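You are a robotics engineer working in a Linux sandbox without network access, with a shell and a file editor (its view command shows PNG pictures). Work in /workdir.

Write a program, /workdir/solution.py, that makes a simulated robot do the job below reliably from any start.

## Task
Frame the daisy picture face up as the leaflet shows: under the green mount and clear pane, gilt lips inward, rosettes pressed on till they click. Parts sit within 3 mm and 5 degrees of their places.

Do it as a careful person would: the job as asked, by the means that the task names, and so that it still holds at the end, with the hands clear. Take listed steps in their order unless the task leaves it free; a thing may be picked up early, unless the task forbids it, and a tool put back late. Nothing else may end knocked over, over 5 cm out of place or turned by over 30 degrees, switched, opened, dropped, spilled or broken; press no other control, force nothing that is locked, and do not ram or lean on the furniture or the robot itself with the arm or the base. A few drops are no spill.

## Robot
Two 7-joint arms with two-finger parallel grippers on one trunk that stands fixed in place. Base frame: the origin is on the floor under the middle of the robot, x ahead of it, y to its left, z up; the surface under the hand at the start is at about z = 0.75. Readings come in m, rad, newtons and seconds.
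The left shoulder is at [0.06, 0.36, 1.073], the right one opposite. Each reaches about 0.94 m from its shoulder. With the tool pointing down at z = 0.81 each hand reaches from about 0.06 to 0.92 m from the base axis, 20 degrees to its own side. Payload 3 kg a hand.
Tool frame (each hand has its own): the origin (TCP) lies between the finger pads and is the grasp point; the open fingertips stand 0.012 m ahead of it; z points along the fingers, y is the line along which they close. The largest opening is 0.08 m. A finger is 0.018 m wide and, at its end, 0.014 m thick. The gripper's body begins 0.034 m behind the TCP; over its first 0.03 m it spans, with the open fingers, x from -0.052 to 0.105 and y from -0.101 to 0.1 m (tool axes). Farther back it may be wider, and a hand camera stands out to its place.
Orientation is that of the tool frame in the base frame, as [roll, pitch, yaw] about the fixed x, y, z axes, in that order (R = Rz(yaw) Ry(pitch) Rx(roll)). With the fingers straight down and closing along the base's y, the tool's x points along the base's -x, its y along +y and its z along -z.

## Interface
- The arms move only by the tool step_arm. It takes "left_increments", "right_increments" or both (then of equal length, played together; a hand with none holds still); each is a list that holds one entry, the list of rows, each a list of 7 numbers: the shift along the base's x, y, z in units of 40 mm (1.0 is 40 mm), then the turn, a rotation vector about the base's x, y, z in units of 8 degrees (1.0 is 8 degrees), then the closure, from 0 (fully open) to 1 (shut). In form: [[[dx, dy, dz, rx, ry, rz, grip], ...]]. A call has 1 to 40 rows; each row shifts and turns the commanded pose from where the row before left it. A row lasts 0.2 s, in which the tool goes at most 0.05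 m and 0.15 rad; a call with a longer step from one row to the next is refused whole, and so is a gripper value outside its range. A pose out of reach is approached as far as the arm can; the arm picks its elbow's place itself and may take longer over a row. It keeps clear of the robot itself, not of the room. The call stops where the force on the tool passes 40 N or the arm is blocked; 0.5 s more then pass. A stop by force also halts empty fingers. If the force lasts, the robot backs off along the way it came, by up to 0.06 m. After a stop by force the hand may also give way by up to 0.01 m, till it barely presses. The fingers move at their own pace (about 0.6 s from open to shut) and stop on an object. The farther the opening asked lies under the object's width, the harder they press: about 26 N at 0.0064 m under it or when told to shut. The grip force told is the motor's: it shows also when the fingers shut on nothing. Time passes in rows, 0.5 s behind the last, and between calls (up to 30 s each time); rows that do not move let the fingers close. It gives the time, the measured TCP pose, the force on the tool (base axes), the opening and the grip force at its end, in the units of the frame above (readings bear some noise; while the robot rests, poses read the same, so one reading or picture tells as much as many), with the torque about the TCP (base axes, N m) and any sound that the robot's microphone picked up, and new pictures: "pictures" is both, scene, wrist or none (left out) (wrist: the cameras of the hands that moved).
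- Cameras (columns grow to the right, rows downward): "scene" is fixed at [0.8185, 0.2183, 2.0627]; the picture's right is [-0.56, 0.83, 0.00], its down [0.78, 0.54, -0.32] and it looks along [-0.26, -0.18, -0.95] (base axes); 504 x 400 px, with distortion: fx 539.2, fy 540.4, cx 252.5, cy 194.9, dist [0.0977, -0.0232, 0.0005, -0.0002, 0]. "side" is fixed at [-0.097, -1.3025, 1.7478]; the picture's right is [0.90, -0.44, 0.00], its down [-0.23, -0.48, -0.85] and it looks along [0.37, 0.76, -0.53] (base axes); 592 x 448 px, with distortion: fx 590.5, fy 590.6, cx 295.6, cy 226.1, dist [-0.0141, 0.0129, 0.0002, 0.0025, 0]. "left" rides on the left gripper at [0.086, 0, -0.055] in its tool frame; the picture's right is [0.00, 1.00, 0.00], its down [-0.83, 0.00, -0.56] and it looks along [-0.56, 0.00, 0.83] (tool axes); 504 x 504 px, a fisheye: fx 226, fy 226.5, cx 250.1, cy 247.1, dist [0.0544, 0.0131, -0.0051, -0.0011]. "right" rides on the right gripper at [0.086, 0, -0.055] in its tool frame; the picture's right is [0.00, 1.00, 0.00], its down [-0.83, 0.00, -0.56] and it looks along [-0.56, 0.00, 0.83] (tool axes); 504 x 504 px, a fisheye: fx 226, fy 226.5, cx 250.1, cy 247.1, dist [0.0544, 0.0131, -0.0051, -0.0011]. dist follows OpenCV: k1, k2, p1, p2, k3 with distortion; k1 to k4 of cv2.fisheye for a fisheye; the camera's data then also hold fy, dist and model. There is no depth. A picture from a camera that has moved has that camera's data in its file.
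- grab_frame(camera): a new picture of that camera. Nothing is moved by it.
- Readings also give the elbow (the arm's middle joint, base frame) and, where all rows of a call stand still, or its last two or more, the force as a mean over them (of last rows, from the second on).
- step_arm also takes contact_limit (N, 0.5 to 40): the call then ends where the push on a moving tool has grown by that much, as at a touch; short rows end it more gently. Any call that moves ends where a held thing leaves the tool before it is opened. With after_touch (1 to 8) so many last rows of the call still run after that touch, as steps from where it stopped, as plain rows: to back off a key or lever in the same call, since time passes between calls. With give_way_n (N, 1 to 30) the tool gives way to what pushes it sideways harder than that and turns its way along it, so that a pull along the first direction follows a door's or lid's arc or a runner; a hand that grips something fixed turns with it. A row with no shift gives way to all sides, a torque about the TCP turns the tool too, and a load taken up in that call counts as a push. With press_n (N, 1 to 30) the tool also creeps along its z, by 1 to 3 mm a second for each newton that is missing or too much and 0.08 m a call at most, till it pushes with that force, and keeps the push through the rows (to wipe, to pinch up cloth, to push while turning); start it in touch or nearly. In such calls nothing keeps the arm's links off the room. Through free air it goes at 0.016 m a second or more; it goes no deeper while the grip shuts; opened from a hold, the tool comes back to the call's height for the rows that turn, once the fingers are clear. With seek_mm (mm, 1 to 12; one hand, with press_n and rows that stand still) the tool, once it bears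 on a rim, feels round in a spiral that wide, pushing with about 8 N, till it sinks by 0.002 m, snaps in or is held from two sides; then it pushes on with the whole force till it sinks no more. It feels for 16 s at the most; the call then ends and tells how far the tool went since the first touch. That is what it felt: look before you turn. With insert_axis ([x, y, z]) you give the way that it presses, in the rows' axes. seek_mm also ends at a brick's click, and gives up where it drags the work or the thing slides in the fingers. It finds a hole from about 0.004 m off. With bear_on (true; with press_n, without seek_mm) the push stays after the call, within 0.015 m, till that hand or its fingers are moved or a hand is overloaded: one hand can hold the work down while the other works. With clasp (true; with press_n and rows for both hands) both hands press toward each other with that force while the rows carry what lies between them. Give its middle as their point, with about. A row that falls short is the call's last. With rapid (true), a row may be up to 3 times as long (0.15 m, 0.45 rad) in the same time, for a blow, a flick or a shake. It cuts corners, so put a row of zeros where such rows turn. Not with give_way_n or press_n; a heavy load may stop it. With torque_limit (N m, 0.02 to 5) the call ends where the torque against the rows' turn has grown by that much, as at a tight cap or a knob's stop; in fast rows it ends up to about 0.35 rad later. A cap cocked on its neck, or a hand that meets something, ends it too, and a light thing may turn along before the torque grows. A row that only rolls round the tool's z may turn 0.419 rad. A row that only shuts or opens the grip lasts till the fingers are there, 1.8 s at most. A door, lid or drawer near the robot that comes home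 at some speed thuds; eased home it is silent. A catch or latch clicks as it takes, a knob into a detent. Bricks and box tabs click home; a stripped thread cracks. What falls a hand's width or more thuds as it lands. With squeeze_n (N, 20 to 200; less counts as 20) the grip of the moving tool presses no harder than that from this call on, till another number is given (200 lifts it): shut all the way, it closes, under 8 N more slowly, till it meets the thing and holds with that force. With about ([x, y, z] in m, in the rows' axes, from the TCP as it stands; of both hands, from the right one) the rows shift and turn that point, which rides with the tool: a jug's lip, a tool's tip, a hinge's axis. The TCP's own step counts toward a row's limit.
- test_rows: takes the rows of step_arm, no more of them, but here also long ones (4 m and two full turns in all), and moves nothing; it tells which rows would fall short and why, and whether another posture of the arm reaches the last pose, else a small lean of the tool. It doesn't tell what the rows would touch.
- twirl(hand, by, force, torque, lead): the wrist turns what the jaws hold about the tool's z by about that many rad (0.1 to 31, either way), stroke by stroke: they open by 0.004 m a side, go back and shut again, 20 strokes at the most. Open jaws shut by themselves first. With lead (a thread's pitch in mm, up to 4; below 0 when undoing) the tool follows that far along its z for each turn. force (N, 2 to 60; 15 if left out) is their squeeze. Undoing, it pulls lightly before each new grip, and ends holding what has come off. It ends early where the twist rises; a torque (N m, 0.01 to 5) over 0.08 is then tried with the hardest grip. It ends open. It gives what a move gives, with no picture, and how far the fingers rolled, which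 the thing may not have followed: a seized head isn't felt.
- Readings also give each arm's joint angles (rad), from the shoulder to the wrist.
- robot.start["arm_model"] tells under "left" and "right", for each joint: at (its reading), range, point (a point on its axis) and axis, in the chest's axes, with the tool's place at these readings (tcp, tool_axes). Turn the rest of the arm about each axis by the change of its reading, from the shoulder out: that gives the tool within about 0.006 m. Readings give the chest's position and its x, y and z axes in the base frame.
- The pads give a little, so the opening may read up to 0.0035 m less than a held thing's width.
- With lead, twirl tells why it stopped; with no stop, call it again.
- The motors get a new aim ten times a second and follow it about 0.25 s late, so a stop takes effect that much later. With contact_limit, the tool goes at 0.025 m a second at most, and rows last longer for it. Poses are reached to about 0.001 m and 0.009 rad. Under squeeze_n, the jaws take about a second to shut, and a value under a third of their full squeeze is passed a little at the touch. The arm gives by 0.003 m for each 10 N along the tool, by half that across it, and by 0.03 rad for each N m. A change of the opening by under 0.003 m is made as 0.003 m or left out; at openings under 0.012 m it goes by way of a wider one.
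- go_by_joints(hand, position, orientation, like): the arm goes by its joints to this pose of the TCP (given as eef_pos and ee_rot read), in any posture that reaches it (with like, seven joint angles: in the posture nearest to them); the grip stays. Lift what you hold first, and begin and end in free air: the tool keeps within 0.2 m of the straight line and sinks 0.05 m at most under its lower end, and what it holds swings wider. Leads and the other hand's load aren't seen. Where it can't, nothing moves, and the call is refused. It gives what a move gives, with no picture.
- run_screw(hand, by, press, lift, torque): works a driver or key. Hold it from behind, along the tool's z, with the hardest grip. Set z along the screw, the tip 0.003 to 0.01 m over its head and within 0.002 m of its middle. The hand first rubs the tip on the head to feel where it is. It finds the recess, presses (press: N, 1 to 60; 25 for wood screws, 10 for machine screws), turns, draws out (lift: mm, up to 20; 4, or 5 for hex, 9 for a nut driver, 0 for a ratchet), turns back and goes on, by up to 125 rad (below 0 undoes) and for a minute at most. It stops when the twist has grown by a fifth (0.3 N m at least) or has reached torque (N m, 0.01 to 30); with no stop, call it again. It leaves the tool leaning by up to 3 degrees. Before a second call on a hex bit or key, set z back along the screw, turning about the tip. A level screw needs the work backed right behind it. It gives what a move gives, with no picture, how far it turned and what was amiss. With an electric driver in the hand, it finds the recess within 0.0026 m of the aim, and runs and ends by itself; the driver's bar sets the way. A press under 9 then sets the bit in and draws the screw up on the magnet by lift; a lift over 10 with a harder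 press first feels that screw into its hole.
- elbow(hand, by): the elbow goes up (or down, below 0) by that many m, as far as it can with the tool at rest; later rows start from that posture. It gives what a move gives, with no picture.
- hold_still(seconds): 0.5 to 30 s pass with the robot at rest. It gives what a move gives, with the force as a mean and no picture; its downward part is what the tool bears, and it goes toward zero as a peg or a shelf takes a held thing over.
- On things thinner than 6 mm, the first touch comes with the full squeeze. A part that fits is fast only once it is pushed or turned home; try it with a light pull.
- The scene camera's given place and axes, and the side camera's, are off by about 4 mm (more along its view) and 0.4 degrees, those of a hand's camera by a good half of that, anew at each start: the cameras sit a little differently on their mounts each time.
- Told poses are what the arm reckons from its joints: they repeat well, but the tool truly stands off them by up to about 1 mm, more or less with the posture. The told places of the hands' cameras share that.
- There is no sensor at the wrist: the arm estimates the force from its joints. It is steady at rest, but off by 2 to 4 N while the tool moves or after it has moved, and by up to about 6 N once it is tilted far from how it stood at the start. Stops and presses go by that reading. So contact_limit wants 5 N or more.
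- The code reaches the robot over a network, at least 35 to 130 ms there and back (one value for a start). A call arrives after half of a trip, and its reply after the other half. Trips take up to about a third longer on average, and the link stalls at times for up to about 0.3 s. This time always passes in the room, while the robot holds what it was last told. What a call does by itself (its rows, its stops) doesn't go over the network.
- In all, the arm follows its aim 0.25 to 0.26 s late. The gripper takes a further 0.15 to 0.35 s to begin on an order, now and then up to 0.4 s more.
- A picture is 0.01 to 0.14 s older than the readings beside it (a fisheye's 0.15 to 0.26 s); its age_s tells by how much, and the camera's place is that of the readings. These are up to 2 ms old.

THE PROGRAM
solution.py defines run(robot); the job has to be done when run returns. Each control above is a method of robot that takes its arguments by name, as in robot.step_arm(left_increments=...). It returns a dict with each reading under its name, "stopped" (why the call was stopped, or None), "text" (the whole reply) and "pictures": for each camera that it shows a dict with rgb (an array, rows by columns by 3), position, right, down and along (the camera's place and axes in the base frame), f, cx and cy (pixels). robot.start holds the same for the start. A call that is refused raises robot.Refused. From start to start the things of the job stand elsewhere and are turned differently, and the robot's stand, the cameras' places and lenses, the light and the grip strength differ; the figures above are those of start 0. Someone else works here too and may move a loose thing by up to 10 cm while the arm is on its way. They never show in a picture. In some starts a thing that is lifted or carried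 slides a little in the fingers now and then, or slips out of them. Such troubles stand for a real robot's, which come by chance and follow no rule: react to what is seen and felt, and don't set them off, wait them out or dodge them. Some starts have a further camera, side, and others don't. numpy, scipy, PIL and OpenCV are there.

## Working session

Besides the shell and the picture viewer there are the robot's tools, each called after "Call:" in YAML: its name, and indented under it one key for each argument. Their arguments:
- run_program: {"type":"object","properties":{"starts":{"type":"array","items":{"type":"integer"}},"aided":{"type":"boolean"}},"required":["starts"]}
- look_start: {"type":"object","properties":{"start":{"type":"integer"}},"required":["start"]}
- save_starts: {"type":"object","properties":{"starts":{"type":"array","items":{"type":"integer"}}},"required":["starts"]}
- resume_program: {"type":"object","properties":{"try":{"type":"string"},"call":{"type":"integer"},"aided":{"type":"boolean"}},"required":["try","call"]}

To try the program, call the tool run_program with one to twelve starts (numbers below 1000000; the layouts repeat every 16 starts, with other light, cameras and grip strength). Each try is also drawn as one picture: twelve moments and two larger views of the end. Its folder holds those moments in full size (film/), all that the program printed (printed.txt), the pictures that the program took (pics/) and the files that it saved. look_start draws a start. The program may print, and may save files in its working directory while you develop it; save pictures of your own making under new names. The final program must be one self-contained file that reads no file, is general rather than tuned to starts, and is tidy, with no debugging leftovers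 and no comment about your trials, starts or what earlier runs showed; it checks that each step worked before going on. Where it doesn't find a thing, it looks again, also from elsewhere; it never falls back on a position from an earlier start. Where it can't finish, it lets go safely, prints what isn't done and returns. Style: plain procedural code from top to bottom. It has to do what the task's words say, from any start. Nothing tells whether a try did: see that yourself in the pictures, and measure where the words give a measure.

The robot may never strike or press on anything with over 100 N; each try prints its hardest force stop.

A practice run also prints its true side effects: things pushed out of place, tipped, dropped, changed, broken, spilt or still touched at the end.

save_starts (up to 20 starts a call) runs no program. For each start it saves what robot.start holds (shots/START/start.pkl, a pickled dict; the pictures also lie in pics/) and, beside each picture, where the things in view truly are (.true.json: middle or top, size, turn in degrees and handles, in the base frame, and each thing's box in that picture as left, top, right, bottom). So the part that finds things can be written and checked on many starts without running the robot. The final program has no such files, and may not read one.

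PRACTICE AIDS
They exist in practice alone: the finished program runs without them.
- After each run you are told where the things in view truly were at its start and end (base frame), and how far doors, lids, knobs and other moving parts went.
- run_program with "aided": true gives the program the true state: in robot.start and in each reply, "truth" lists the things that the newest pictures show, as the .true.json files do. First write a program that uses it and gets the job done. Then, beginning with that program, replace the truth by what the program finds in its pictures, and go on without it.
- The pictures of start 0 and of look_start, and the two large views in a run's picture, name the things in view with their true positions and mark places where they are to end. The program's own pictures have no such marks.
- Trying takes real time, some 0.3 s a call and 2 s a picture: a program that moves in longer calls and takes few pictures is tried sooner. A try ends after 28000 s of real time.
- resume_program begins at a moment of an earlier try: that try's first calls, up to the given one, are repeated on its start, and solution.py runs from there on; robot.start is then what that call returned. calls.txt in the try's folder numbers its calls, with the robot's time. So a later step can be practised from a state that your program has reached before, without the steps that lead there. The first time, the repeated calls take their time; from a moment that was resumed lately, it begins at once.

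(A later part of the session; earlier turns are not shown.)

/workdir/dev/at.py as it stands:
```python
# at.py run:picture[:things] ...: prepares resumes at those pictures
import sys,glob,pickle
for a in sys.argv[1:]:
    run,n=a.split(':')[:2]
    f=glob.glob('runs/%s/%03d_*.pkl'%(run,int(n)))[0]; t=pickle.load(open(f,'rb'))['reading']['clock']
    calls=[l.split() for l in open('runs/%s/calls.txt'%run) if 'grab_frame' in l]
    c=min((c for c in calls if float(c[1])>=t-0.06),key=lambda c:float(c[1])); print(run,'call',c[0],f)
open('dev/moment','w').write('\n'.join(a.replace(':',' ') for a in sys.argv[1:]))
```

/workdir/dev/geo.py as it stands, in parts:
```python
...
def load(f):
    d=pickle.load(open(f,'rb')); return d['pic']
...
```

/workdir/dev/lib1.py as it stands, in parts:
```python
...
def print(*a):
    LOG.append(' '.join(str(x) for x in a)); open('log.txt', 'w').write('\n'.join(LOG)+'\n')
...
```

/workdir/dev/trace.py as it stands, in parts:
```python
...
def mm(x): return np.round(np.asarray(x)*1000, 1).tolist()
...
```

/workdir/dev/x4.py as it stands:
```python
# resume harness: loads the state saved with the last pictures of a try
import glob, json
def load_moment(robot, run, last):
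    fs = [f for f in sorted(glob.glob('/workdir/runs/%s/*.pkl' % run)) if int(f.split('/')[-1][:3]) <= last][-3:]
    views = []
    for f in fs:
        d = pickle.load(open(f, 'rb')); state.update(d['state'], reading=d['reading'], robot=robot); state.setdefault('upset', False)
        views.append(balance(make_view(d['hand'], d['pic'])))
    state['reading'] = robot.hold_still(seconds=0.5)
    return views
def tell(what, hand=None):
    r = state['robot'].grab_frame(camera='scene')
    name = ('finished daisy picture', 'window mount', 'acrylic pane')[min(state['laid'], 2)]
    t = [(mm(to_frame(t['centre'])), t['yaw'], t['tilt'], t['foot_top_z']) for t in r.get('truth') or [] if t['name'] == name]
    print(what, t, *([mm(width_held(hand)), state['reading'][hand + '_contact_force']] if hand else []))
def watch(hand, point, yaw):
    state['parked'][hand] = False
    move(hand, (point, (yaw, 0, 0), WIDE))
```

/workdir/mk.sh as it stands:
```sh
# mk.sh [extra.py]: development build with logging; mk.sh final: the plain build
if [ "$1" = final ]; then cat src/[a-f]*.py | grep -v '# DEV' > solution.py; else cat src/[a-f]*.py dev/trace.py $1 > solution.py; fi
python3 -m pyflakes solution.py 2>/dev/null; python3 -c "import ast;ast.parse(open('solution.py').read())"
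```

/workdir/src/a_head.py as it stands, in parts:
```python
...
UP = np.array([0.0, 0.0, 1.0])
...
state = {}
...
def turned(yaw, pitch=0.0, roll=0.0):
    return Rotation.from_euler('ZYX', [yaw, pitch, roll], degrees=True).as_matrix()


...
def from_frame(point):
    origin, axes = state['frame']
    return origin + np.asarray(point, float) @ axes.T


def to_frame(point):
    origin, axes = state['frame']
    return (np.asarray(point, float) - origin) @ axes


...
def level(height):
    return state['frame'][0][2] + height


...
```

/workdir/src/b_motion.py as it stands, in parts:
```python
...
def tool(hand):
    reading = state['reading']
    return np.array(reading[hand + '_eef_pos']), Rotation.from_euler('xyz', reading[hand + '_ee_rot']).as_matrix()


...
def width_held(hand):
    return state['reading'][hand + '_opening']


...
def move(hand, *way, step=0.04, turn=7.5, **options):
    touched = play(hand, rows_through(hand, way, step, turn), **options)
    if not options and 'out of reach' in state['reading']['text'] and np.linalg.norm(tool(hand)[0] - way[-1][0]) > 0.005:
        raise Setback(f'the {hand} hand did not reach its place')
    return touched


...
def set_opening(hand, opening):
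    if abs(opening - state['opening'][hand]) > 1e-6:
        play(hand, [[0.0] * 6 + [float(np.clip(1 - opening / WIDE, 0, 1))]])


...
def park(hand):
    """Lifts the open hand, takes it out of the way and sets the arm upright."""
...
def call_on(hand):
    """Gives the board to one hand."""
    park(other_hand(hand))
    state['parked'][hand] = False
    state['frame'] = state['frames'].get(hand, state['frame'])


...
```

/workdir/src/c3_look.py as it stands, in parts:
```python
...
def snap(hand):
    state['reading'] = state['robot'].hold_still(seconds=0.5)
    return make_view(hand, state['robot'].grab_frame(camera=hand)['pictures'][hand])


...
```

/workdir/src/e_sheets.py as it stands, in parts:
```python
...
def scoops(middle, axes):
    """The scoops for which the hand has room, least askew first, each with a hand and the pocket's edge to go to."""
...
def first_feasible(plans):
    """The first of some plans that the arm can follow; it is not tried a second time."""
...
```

Call:
resume_program:
  try: "020_start15"
  call: 99

```text
start 15: the program ran to its end; ended at 532 s after 180 calls; force stops 0; side effects: none; picture: runs/035_start15/film.png
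truly, at the start (base frame, m): frame back middle [0.675, -0.03, 0.775], turned -90.0 degrees; finished daisy picture middle [0.665, 0.169, 0.851], turned 90.0 degrees; window mount middle [0.665, 0.224, 0.851], turned -90.0 degrees; acrylic pane middle [0.665, 0.269, 0.851], turned 90.0 degrees; long frame rail middle [0.73, -0.265, 0.769], turned -90.0 degrees; long frame rail middle [0.675, -0.265, 0.769], turned -90.0 degrees; short frame rail middle [0.571, -0.207, 0.769], turned -19.0 degrees; short frame rail middle [0.559, -0.327, 0.769], turned 91.0 degrees; corner rosette middle [0.518, 0.056, 0.768], turned 85.0 degrees; corner rosette middle [0.498, 0.008, 0.764], turned -157.0 degrees; corner rosette middle [0.51, -0.087, 0.768], turned 148.0 degrees; corner rosette middle [0.626, -0.276, 0.768], turned 12.0 degrees
truly, at the end (base frame, m): frame back middle [0.676, -0.029, 0.775], turned -90.0 degrees; finished daisy picture middle [0.676, -0.028, 0.769], turned -90.0 degrees; window mount middle [0.703, 0.04, 0.777], turned -104.0 degrees; acrylic pane middle [0.665, 0.269, 0.851], turned 90.0 degrees; long frame rail middle [0.73, -0.265, 0.769], turned -90.0 degrees; long frame rail middle [0.675, -0.265, 0.769], turned -90.0 degrees; short frame rail middle [0.571, -0.207, 0.769], turned -19.0 degrees; short frame rail middle [0.559, -0.327, 0.769], turned 91.0 degrees; corner rosette middle [0.518, 0.056, 0.768], turned 85.0 degrees; corner rosette middle [0.497, 0.008, 0.764], turned -157.0 degrees; corner rosette middle [0.51, -0.087, 0.768], turned 148.0 degrees; corner rosette middle [0.626, -0.276, 0.768], turned 12.0 degrees
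swung [] 12.0 [-1.2, 0.0, -1.2]
Setback: the fingers did not shut on the sheet
swung [] 11.7 [-3.1, 1.4, -0.5]
Setback: the fingers did not shut on the sheet
swung [] 12.2 [0.4, 2.3, -2.6]
Setback: the fingers did not shut on the sheet
 199.1   fallen 0.90 0 [21.0, 53.5, 10.7] [-7.  -3.3  3.3]
 210.3   plan left [[1.8, 14.9, 0.0]] -97 0.04
 228.1    touch slide [0.7, 0.3, 8.9] [-0.2, 0.4, -0.5]
 250.9   fallen 0.93 0 [22.6, 64.4, 11.2] [-7.2 -3.2  3.6]
 264.7   plan left 0 [0, 0.038, 1.0, 64.0, 0.012] [ -7.  -3. -22.]
 286.0   swung 0.0
 286.0 RAISE next_step Setback('the fingers did not shut on the sheet')
 317.8   fallen 0.91 0 [20.2, 55.3, 10.6] [-8.7 -3.3  3.5]
 328.8   plan right [[2.3, 14.8, 0.0]] 82 0.04
 345.4    touch slide [0.1, -0.9, 7.9] [2.2, 0.8, -0.8]
 372.4   fallen 0.92 0 [23.6, 68.8, 11.3] [-9.  -3.2  3.9]
 383.9   plan left [[2.3, 14.8, 0.0]] -99 0.04
 402.1    touch slide [0.2, -0.1, 9.1] [-0.4, 1.0, 1.3]
 425.1   fallen 0.93 0 [27.8, 81.8, 12.2] [-10.2  -2.9   4.6]
 438.7   plan left 0 [0, 0.038, 1.0, 64.0, 0.018] [-10.  -3. -21.]
 459.8   swung 0.0
 459.8 RAISE next_step Setback('the fingers did not shut on the sheet')
 493.5   fallen 0.91 0 [24.4, 70.2, 11.5] [-12.5  -2.7   4.2]
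 504.8   plan right 90 [90, 0.05, 1.0, 64.0, 0.007] [ 78.  -4. -29.]
 526.6   swung 0.0
 526.6 RAISE next_step Setback('the fingers did not shut on the sheet')
```

Call:
resume_program:
  try: "021_start109"
  call: 163

```text
start 109: the program ran to its end; ended at 505 s after 99 calls; force stops 0; side effects: none; picture: runs/036_start109/film.png
truly, at the start (base frame, m): frame back middle [0.575, 0.07, 0.775], turned -90.0 degrees; finished daisy picture middle [0.565, 0.269, 0.851], turned 90.0 degrees; window mount middle [0.565, 0.324, 0.851], turned -90.0 degrees; acrylic pane middle [0.565, 0.369, 0.851], turned 90.0 degrees; long frame rail middle [0.724, -0.193, 0.769], turned -11.0 degrees; long frame rail middle [0.575, -0.165, 0.769], turned -90.0 degrees; short frame rail middle [0.463, -0.067, 0.769], turned 10.0 degrees; short frame rail middle [0.465, -0.165, 0.769], turned -90.0 degrees; corner rosette middle [0.424, 0.338, 0.768], turned 156.0 degrees; corner rosette middle [0.398, -0.221, 0.764], turned 67.0 degrees; corner rosette middle [0.619, -0.126, 0.768], turned -85.0 degrees; corner rosette middle [0.409, -0.17, 0.768], turned -22.0 degrees; framing drawing board middle [0.665, 0.07, 0.773], turned -90.0 degrees; leaflet middle [0.822, 0.07, 0.895], turned -90.0 degrees
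truly, at the end (base frame, m): frame back middle [0.577, 0.051, 0.775], turned -89.0 degrees; finished daisy picture middle [0.577, 0.05, 0.769], turned -89.0 degrees; window mount middle [0.576, 0.05, 0.771], turned -89.0 degrees; acrylic pane middle [0.562, 0.349, 0.851], turned 91.0 degrees; long frame rail middle [0.729, -0.209, 0.769], turned -11.0 degrees; long frame rail middle [0.58, -0.184, 0.769], turned -89.0 degrees; short frame rail middle [0.466, -0.087, 0.769], turned 11.0 degrees; short frame rail middle [0.47, -0.185, 0.769], turned -89.0 degrees; corner rosette middle [0.421, 0.317, 0.768], turned 157.0 degrees; corner rosette middle [0.395, -0.227, 0.762], turned 54.0 degrees; corner rosette middle [0.623, -0.144, 0.768], turned -85.0 degrees; corner rosette middle [0.414, -0.191, 0.768], turned -21.0 degrees; daisy card set middle [0.69, -0.607, 0.759], turned -93.0 degrees
swung [] 12.2 [1.9, 0.6, 0.2]
 315.1   fallen 0.77 0 [0.8, 2.9, 10.9] [-0.2  1.2  4.1]
 332.6   fallen 0.73 0 [0.4, 3.6, 10.0] [-0.6 -1.2  5.4]
 348.1   plan left [[-0.3, -5.6, 0.0]] -90 0
 360.1    touch slide [0.6, 0.4, 12.2] [0.5, -0.5, 0.6]
 383.6   fallen 0.78 0 [1.6, 1.4, 9.5] [-1.3 -1.5  5.1]
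 400.9   fallen 0.76 0 [1.8, 1.8, 9.8] [-1.7 -1.3  5.1]
 419.6   plan left 0 [0, 0.0, 1.0, 64.0, 0.007] [ -2.  -1. -21.]
 442.9   swung 1.9
 453.3   sheet in hand 0.82 [1.0, 2.1, -0.4] [-0.1 -0.  -1.2] [1.9, -1.1, 0.3]
 486.7   felt 0.2
 494.4   felt 0.0
```

Call:
resume_program:
  try: "021_start118"
  call: 99

```text
start 118: the program ran to its end; ended at 499 s after 144 calls; force stops 0; side effects: none; picture: runs/037_start118/film.png
truly, at the start (base frame, m): frame back middle [0.525, 0.07, 0.775], turned -90.0 degrees; finished daisy picture middle [0.515, 0.269, 0.851], turned 90.0 degrees; window mount middle [0.515, 0.324, 0.851], turned -90.0 degrees; acrylic pane middle [0.515, 0.369, 0.851], turned 90.0 degrees; long frame rail middle [0.638, -0.241, 0.769], turned 76.0 degrees; long frame rail middle [0.525, -0.165, 0.769], turned -90.0 degrees; short frame rail middle [0.47, -0.165, 0.769], turned -90.0 degrees; short frame rail middle [0.415, -0.165, 0.769], turned -90.0 degrees; corner rosette middle [0.654, 0.416, 0.756], turned -40.0 degrees; corner rosette middle [0.391, 0.102, 0.768], turned -90.0 degrees; corner rosette middle [0.356, 0.029, 0.768], turned 116.0 degrees; corner rosette middle [0.382, -0.064, 0.768], turned -60.0 degrees; leaflet middle [0.772, 0.07, 0.895], turned -90.0 degrees; framing drawing board middle [0.615, 0.07, 0.773], turned -90.0 degrees
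truly, at the end (base frame, m): frame back middle [0.525, 0.069, 0.775], turned -90.0 degrees; finished daisy picture middle [0.525, 0.069, 0.769], turned -90.0 degrees; window mount middle [0.528, 0.267, 0.79], turned -97.0 degrees; acrylic pane middle [0.515, 0.369, 0.851], turned 90.0 degrees; long frame rail middle [0.638, -0.241, 0.769], turned 76.0 degrees; long frame rail middle [0.525, -0.165, 0.769], turned -90.0 degrees; short frame rail middle [0.47, -0.165, 0.769], turned -90.0 degrees; short frame rail middle [0.415, -0.165, 0.769], turned -90.0 degrees; corner rosette middle [0.654, 0.416, 0.756], turned -40.0 degrees; corner rosette middle [0.391, 0.102, 0.768], turned -90.0 degrees; corner rosette middle [0.356, 0.029, 0.768], turned 116.0 degrees; corner rosette middle [0.382, -0.064, 0.768], turned -60.0 degrees; daisy card set middle [0.64, -0.607, 0.759], turned -93.0 degrees; teal gift box left front ear middle [0.659, -0.709, 0.751], turned to 0.0 degrees (shut 90.0, open 0.0)
truly, parts that move: teal gift box left front ear turns from 90 (shut) to 0 (open) degrees: 0 at the start, 0 to 0 on the way, 0 at the end
swung [] 12.3 [-0.8, 0.5, -2.0]
Setback: the fingers did not shut on the sheet
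swung [] 12.1 [-0.5, -0.8, -0.9]
Setback: the fingers did not shut on the sheet
swung [] 12.0 [-1.2, 0.5, -2.0]
Setback: the fingers did not shut on the sheet
 192.0   fallen 0.87 0 [-35.3, 202.8, 20.4] [  3.9 -11.4   9.3]
 202.9   plan left [[-15.0, -1.0, 0.0]] -84 0.04
 222.7    touch slide [-0.2, -0.5, 4.9] [-2.3, 1.5, 1.2]
 246.8   fallen 0.87 0 [-37.8, 197.2, 19.5] [-2.3 -9.1 10.3]
 261.5   plan right 90 [90, 0.025, 1.0, 64.0, 0.007] [ 89. -10. -35.]
 286.1   swung 0.0
 286.1 RAISE next_step Setback('the fingers did not shut on the sheet')
 318.3   fallen 0.91 0 [-33.4, 194.8, 19.3] [-5.3 -8.2 11.1]
 330.8   plan right 90 [90, 0.05, 1.0, 64.0, 0.007] [ 86. -11. -34.]
 356.3   swung 0.0
 356.3 RAISE next_step Setback('the fingers did not shut on the sheet')
 391.0   fallen 0.89 0 [-27.8, 195.6, 20.3] [-7.1 -8.5 11.5]
 402.7   plan left [[14.9, -1.8, -0.0]] -95 0.04
 437.3    touch slide [1.3, -0.6, 10.7] [-3.3, 1.2, 3.2]
 462.1   fallen 0.93 0 [-26.6, 189.7, 27.7] [-1.9  0.3 23.7]
 475.4   plan right 90 [90, 0.05, 1.0, 40.0, 0.018] [ 88. -24. -50.]
 494.1   swung 0.0
 494.1 RAISE next_step Setback('the fingers did not shut on the sheet')
```

```bash
cd /workdir && ls runs/035_start15/*.pkl | head -20 | xargs -n1 basename | tr '\n' ' '; echo; ls runs/037_start118/*.pkl | xargs -n1 basename | tr '\n' ' '; cat >> dev/x4.py <<'E'
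def tell(what, hand=None):
    r = state['robot'].grab_frame(camera=hand or 'scene')
    name = ('finished daisy picture', 'window mount', 'acrylic pane')[min(state['laid'], 2)]
    t = [(mm(to_frame(t['centre'])), t['yaw'] + 90, t['tilt'], mm(np.subtract(t['foot_top_z'], level(0)))) for t in r.get('truth') or [] if t['name'] == name]
    if t: print(what, *t[0], *([mm(to_frame(tool(hand)[0])), mm(width_held(hand))] if hand else []))
def moment_of(robot):
    def off(line):
        d = pickle.load(open(glob.glob('/workdir/runs/%s/%03d_*.pkl' % (line[0], int(line[1])))[0], 'rb'))['reading']
        return abs(d['clock'] - robot.start['clock']) + 100 * np.abs(np.subtract(d['left_eef_pos'], robot.start['left_eef_pos'])).sum()
    return min((l.split() for l in open('/workdir/dev/moment')), key=off)
E
cat > dev/x9.py <<'E'
# one scoop, told step by step
def run(robot):
    name, last, *v = moment_of(robot); v = [float(x) for x in v]
    load_moment(robot, name, int(last)); state['failed'] = []
    pose = from_frame(np.array(v[:3]) / 1000), turned(*v[3:6])
    tell('start', 'left'); park('left')
    plan = first_feasible(scoops(*pose)); hand = plan['hand']; print(hand, plan['option'], np.round(plan['swing'][0][1]))
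    measured_in = state['frame'][0]; call_on(hand); offset = state['frame'][0] - measured_in
    high, near, beside, *swing, lifted = ((position + offset, *rest) for position, *rest in plan['approach'] + plan['swing'])
    move(hand, high); move(hand, (near[0] + 0.02 * UP, *near[1:]), step=0.02); move(hand, near, beside, step=0.005, contact_limit=9); tell('beside', hand)
    move(hand, swing[0], step=0.002); tell('bearing', hand); snap(hand)
    for k in (0.25, 0.5, 0.75):
        move(hand, (swing[0][0] * (1 - k) + swing[1][0] * k, swing[0][1], swing[0][2] * (1 - k) + swing[1][2] * k), step=0.005); tell(k, hand)
    for w in swing[1:]: move(hand, w, step=0.005); tell('swing', hand); snap(hand)
    set_opening(hand, 0); tell('shut', hand)
E
python3 dev/at.py 035_start15:10:22.6:64.4:11.2:-7.2:-3.2:3.6 037_start118:35:-26.6:189.7:27.7:-1.9:0.3:23.7; sh mk.sh "dev/x4.py dev/x9.py"
```

```text
000_find_racked_sheet.pkl 001_find_racked_sheet.pkl 002_find_racked_sheet.pkl 003_find_fallen_sheet.pkl 004_find_fallen_sheet.pkl 005_find_fallen_sheet.pkl 006_check_frame.pkl 007_check_frame.pkl 008_find_fallen_sheet.pkl 009_find_fallen_sheet.pkl 010_find_fallen_sheet.pkl 011_check_frame.pkl 012_check_frame.pkl 013_find_racked_sheet.pkl 014_find_racked_sheet.pkl 015_find_racked_sheet.pkl 016_find_fallen_sheet.pkl 017_find_fallen_sheet.pkl 018_find_fallen_sheet.pkl 019_check_frame.pkl 
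000_find_racked_sheet.pkl 001_find_racked_sheet.pkl 002_find_racked_sheet.pkl 003_find_fallen_sheet.pkl 004_find_fallen_sheet.pkl 005_find_fallen_sheet.pkl 006_check_frame.pkl 007_check_frame.pkl 008_find_fallen_sheet.pkl 009_find_fallen_sheet.pkl 010_find_fallen_sheet.pkl 011_check_frame.pkl 012_check_frame.pkl 013_find_racked_sheet.pkl 014_find_racked_sheet.pkl 015_find_racked_sheet.pkl 016_find_fallen_sheet.pkl 017_find_fallen_sheet.pkl 018_find_fallen_sheet.pkl 019_check_frame.pkl 020_check_frame.pkl 021_find_racked_sheet.pkl 022_find_racked_sheet.pkl 023_find_racked_sheet.pkl 024_find_fallen_sheet.pkl 025_find_fallen_sheet.pkl 026_find_fallen_sheet.pkl 027_check_frame.pkl 028_check_frame.pkl 029_find_fallen_sheet.pkl 030_find_fallen_sheet.pkl 031_find_fallen_sheet.pkl 035_start15 call 141 runs/035_start15/010_find_fallen_sheet.pklTraceback (most recent call last):
  File "/workdir/dev/at.py", line 5, in <module>
    f=glob.glob('runs/%s/%03d_*.pkl'%(run,int(n)))[0]; t=pickle.load(open(f,'rb'))['reading']['clock']
      ~~~~~~~~~~~~~~~~~~~~~~~~~~~~~~~~~~~~~~~~~~~~^^^
IndexError: list index out of range
```

```bash
cd /workdir && ls && cat mk.sh && wc -l src/*.py && ls dev old
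```

```text
dev
mk.sh
mk_aided.sh
old
pics
runs
shots
solution.py
src
start0
tr.py
# mk.sh [extra.py]: development build with logging; mk.sh final: the plain build
if [ "$1" = final ]; then cat src/[a-f]*.py | grep -v '# DEV' > solution.py; else cat src/[a-f]*.py dev/trace.py $1 > solution.py; fi
python3 -m pyflakes solution.py 2>/dev/null; python3 -c "import ast;ast.parse(open('solution.py').read())"
   92 src/a_head.py
  197 src/b_motion.py
  295 src/c1_vision.py
  213 src/c2_find.py
  172 src/c3_look.py
  228 src/d_plan.py
  299 src/e_sheets.py
  183 src/f_job.py
 1679 total
dev:
aid.py
at.py
cases
col.py
drops.sh
e1.py
e2.py
e3.py
e4.py
e5.py
e6.py
e7.py
e8.py
fallen.pkl
geo.py
layouts.pkl
lib0.py
lib1.py
moment
mont.py
t1.py
t10.py
t11.py
t12.py
t13.py
t14.py
t15.py
t16.py
t17.py
t18.py
t19.py
t2.py
t20.py
t3.py
t4.py
t5.py
t6.py
t7.py
t8.py
t9.py
t9b.py
taken
tplan.py
trace.py
vt.py
x1.py
x2.py
x3.py
x4.py
x5.py
x6.py
x7.py
x8.py
x9.py

old:
src_013
src_021
src_024
```

```bash
cd /workdir && cat src/a_head.py src/b_motion.py
```

```text
"""Frames the daisy picture as the leaflet shows.

The picture, the mount and the pane go into the frame's back, the long and then the short rails go
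onto their pins with the gilt lips inward, and the four rosettes are pressed on till they click.

Lengths are in metres and angles in degrees. A pose is a pair (position, rotation matrix). The frame's
own axes have their origin in the middle of the back's plate, x toward the leaflet and y toward the rack.
"""
from itertools import islice

import cv2
import numpy as np
from scipy.optimize import least_squares, linprog
from scipy.spatial.transform import Rotation

# The robot.
HANDS = ('left', 'right')
SHOULDER = {'left': np.array([0.06, 0.36]), 'right': np.array([0.06, -0.36])}
SIDE = {'left': 1, 'right': -1}
DOWN = np.diag([-1.0, 1.0, -1.0])
UP = np.array([0.0, 0.0, 1.0])
TIP = 0.012
NEAREST, FARTHEST = 0.27, 0.785
WIDE = 0.08
UPRIGHT_ARM = [-0.5, -0.46, 0.0, 2.6, 0.0, 1.0, -0.5]

# The kit. Heights count from the top of the back's plate.
TABLE, BOARD, PIN, BLOCK, PEG, RACK = -0.018, -0.006, 0.007, 0.014, 0.020, 0.027
BOARD_MIDDLE, BOARD_HALF = np.array([0.09, 0.0]), np.array([0.26, 0.33])
SHEET = np.array([0.128, 0.168, 0.002])
PLAY, BAND, SLOPE = 0.001, 0.014, 42
SHEETS = (('picture', 0.197), ('mount', 0.258), ('pane', 0.297))
SIZE = {'long rail': np.array([0.155, 0.022, 0.014]), 'short rail': np.array([0.115, 0.022, 0.014]),
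        'rosette': np.array([0.029, 0.029, 0.012])}
SEATS = {'long rail': [(0.069, 0, 0.007, 90), (-0.069, 0, 0.007, -90)],
         'short rail': [(0, 0.089, 0.007, 180), (0, -0.089, 0.007, 0)],
         'rosette': [(x, y, 0.021, 0) for x in (0.07, -0.07) for y in (0.09, -0.09)]}

MOST_STEPS, MOST_SETBACKS = 120, 12

# What is known of the robot and the room while the program runs.
state = {}


class Setback(Exception):
    """A step did not work out."""


def turned(yaw, pitch=0.0, roll=0.0):
    return Rotation.from_euler('ZYX', [yaw, pitch, roll], degrees=True).as_matrix()


def heading(vector):
    return np.degrees(np.arctan2(vector[1], vector[0]))


def wrapped(angle):
    return (angle + 180) % 360 - 180


def lean(part):
    return np.degrees(np.arccos(np.clip(part['R'][2, 2], -1, 1)))


def from_frame(point):
    origin, axes = state['frame']
    return origin + np.asarray(point, float) @ axes.T


def to_frame(point):
    origin, axes = state['frame']
    return (np.asarray(point, float) - origin) @ axes


def frame_yaw():
    return heading(state['frame'][1][:, 0])


def level(height):
    return state['frame'][0][2] + height


def past_rim(point, inset=0.0):
    """The way from the board's outline out to a point, in the frame's axes; none for a point over the board."""
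    offset = to_frame(point)[:2] - BOARD_MIDDLE
    return offset - np.clip(offset, inset - BOARD_HALF, BOARD_HALF - inset)


def seated():
    """The rails and rosettes that are in their places."""
    return [{'kind': kind, 'p': from_frame(seat[:3]), 'R': turned(frame_yaw() + seat[3])}
            for kind, seats in SEATS.items() for seat in seats if seat not in state['free'][kind]]
# ---------------------------------------------------------------- moving the arms
# A hand's attitude is (yaw, pitch, roll) counted from fingers straight down, camera toward the robot.

def tool(hand):
    reading = state['reading']
    return np.array(reading[hand + '_eef_pos']), Rotation.from_euler('xyz', reading[hand + '_ee_rot']).as_matrix()


def other_hand(hand):
    return 'left' if hand == 'right' else 'right'


def tool_axes(attitude):
    return turned(*attitude) @ DOWN


def wrist_turn(hand, position, yaw):
    """How far the wrist stands from the middle of its range at this yaw."""
    return wrapped(yaw - heading(position[:2] - SHOULDER[hand]) + 45 * SIDE[hand])


def unwound(hand, position, attitude):
    """The same attitude, with the yaw counted through the wrist's range."""
    middle = heading(position[:2] - SHOULDER[hand]) - 45 * SIDE[hand]
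    return np.array([middle + wrist_turn(hand, position, attitude[0]), *attitude[1:]])


def attitude_from(axes):
    return Rotation.from_matrix(axes @ DOWN).as_euler('ZYX', degrees=True)


def attitude_of(hand):
    position, axes = tool(hand)
    return unwound(hand, position, attitude_from(axes))


def hand_for(held, point, axes):
    """The hand's pose that brings what it holds to a pose."""
    hand_axes = axes @ held[1].T
    return point - hand_axes @ held[0], attitude_from(hand_axes)


def within_reach(hand, position, yaw):
    distance = np.linalg.norm(position[:2] - SHOULDER[hand])
    return NEAREST <= distance <= FARTHEST and abs(wrist_turn(hand, position, yaw)) <= 150


def width_held(hand):
    return state['reading'][hand + '_opening']


def rows_through(hand, way, step, turn):
    """Rows from where the hand is through waypoints (position, attitude) or (position, attitude, opening)."""
    position, attitude, opening = tool(hand)[0], attitude_of(hand), state['opening'][hand]
    rows = []
    for waypoint in way:
        shift = waypoint[0] - position
        swing = unwound(hand, waypoint[0], waypoint[1]) - attitude
        spread = waypoint[2] - opening if len(waypoint) > 2 else 0.0
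        count = int(np.ceil(max(np.linalg.norm(shift) / step, np.hypot(abs(swing[0]) + abs(swing[2]), swing[1]) / turn, 1)))
        for _ in range(count):
            spin = Rotation.from_matrix(turned(*(attitude + swing / count)) @ turned(*attitude).T)
            position, attitude, opening = position + shift / count, attitude + swing / count, opening + spread / count
            row = [*(shift / count / 0.04), *(spin.as_rotvec(degrees=True) / 8), np.clip(1 - opening / WIDE, 0, 1)]
            rows.append([float(value) for value in row])
    return rows


def play(hand, rows, **options):
    """Runs the rows and tells whether a touch ended them early."""
    for first in range(0, len(rows), 40):
        batch = rows[first:first + 40]
        reading = state['reading'] = state['robot'].step_arm(**{hand + '_increments': [batch]}, **options)
        state['opening'][hand] = WIDE * (1 - batch[-1][6])
        state['clicked'] |= 'snap' in reading['text'] or 'click' in reading['text']
        if reading['stopped']:
            if 'left the tool' in reading['stopped']:
                raise Setback('the part slipped out of the fingers')
            if 'contact_limit' not in options and 'press_n' not in options:
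                raise Setback(f"the {hand} hand was stopped: {reading['stopped']}")
            return True
    return False


def move(hand, *way, step=0.04, turn=7.5, **options):
    touched = play(hand, rows_through(hand, way, step, turn), **options)
    if not options and 'out of reach' in state['reading']['text'] and np.linalg.norm(tool(hand)[0] - way[-1][0]) > 0.005:
        raise Setback(f'the {hand} hand did not reach its place')
    return touched


def arm_follows(hand, way):
    verdict = state['robot'].test_rows(**{hand + '_increments': [rows_through(hand, way, 1.0, 60)]})
    return 'fall short' not in verdict['text']


def shift(hand, by, **options):
    return move(hand, (tool(hand)[0] + by, attitude_of(hand)), **options)


def settle(hand, position, attitude):
    """Takes out what is left of the error after a move."""
    for _ in range(2):
        off = np.abs(tool(hand)[0] - position).max()
        askew = np.abs(wrapped(attitude_of(hand) - attitude)).max()
        if off < 0.0004 and askew < 0.2:
            return
        move(hand, (position, attitude), step=0.005, turn=2)


def comes_down(hand, pose, step):
    """Lowers the hand gently and tells whether nothing was in the way."""
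    return any(not move(hand, pose, step=step, contact_limit=7) or tool(hand)[0][2] < pose[0][2] + 0.002 for _ in range(2))


def set_opening(hand, opening):
    if abs(opening - state['opening'][hand]) > 1e-6:
        play(hand, [[0.0] * 6 + [float(np.clip(1 - opening / WIDE, 0, 1))]])


def route(start, start_yaw, goal, goal_yaw, height):
    """Waypoints from one place to another at a height, turning only where the leaflet leaves room."""
    def clear_of_leaflet(point):
        x, y, _ = to_frame(point)
        return np.array([*from_frame([min(x, 0.02), y, 0])[:2], point[2]])

    above_start, above_goal = np.array([*start[:2], max(height, start[2])]), np.array([*goal[:2], max(height, goal[2])])
    leave, arrive = clear_of_leaflet(above_start), clear_of_leaflet(above_goal)
    way = [(above_start, start_yaw), (leave, start_yaw), (0.75 * leave + 0.25 * arrive, start_yaw),
           (0.25 * leave + 0.75 * arrive, goal_yaw), (arrive, goal_yaw), (above_goal, goal_yaw), (goal, goal_yaw)]
    before = [start] + [point for point, _ in way]
    return [(point, (yaw, 0, 0)) for (point, yaw), last in zip(way, before)
            if np.linalg.norm(point - last) > 1e-6 or point is goal]


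def park(hand):
    """Lifts the open hand, takes it out of the way and sets the arm upright."""
    if state['parked'][hand]:
        return
    position, attitude = tool(hand)[0], attitude_of(hand)
    rest = np.array([0.40, 0.55 * SIDE[hand], 1.05])
    outward = position[:2] - SHOULDER[hand]
    drawn_in = SHOULDER[hand] + outward * np.clip(np.linalg.norm(outward), 0.35, 0.7) / np.linalg.norm(outward)
    play(hand, rows_through(hand, [(np.array([*position[:2], max(position[2], 0.87)]), attitude),
                                   (np.array([*drawn_in, rest[2]]), attitude, WIDE), (rest, (0, 0, 0))], 0.045, 7.5))
    reading = state['reading']
    if abs(reading[hand + '_joint angles'][2]) > 0.3:
        state['reading'] = state['robot'].go_by_joints(hand=hand, position=reading[hand + '_eef_pos'],
                                                       orientation=reading[hand + '_ee_rot'], like=UPRIGHT_ARM)
    state['parked'][hand] = True


def untwist():
    """Parks an arm whose shoulder has wound itself toward the end of its range."""
    for hand in HANDS:
        if abs(state['reading'][hand + '_joint angles'][0]) > 1.7:
            park(hand)


def call_on(hand):
    """Gives the board to one hand."""
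    park(other_hand(hand))
    state['parked'][hand] = False
    state['frame'] = state['frames'].get(hand, state['frame'])


def travel(hand, goal, yaw):
    """Takes the empty hand to a place over the board, above all that stands on it."""
    call_on(hand)
    start = tool(hand)[0]
    over_sheets = state['laid'] < len(SHEETS) and max(to_frame(start)[1], to_frame(goal)[1]) > 0.06
    move(hand, *route(start, attitude_of(hand)[0], goal, yaw, level(0.22 if over_sheets else 0.07)))


def feel_height(hand, point, yaw, doubt=0.002):
    """Comes down on a point with shut fingers and tells how much higher its surface lies than expected."""
    set_opening(hand, 0)
    travel(hand, point + (TIP + 0.025) * UP, yaw)
    for limit in (6, 10):
        move(hand, (point + (TIP - 0.006 - doubt) * UP, (yaw, 0, 0)), step=0.0015, contact_limit=limit)
        excess = tool(hand)[0][2] - TIP - point[2]
        if excess < doubt:
            break
    shift(hand, 0.03 * UP, step=0.015)
    return excess


def slide(hand, top, path, yaw, opening):
    """Bears on something with the fingertips and draws it through a path of offsets from there."""
    call_on(hand)
    set_opening(hand, opening)
    travel(hand, top + (TIP + 0.025) * UP, yaw)
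    move(hand, (top + (TIP - 0.01) * UP, (yaw, 0, 0)), step=0.0015, contact_limit=5)
    move(hand, *[(tool(hand)[0] + by, (yaw, 0, 0)) for by in path], step=0.003, press_n=5)
    shift(hand, 0.03 * UP, step=0.012)
```

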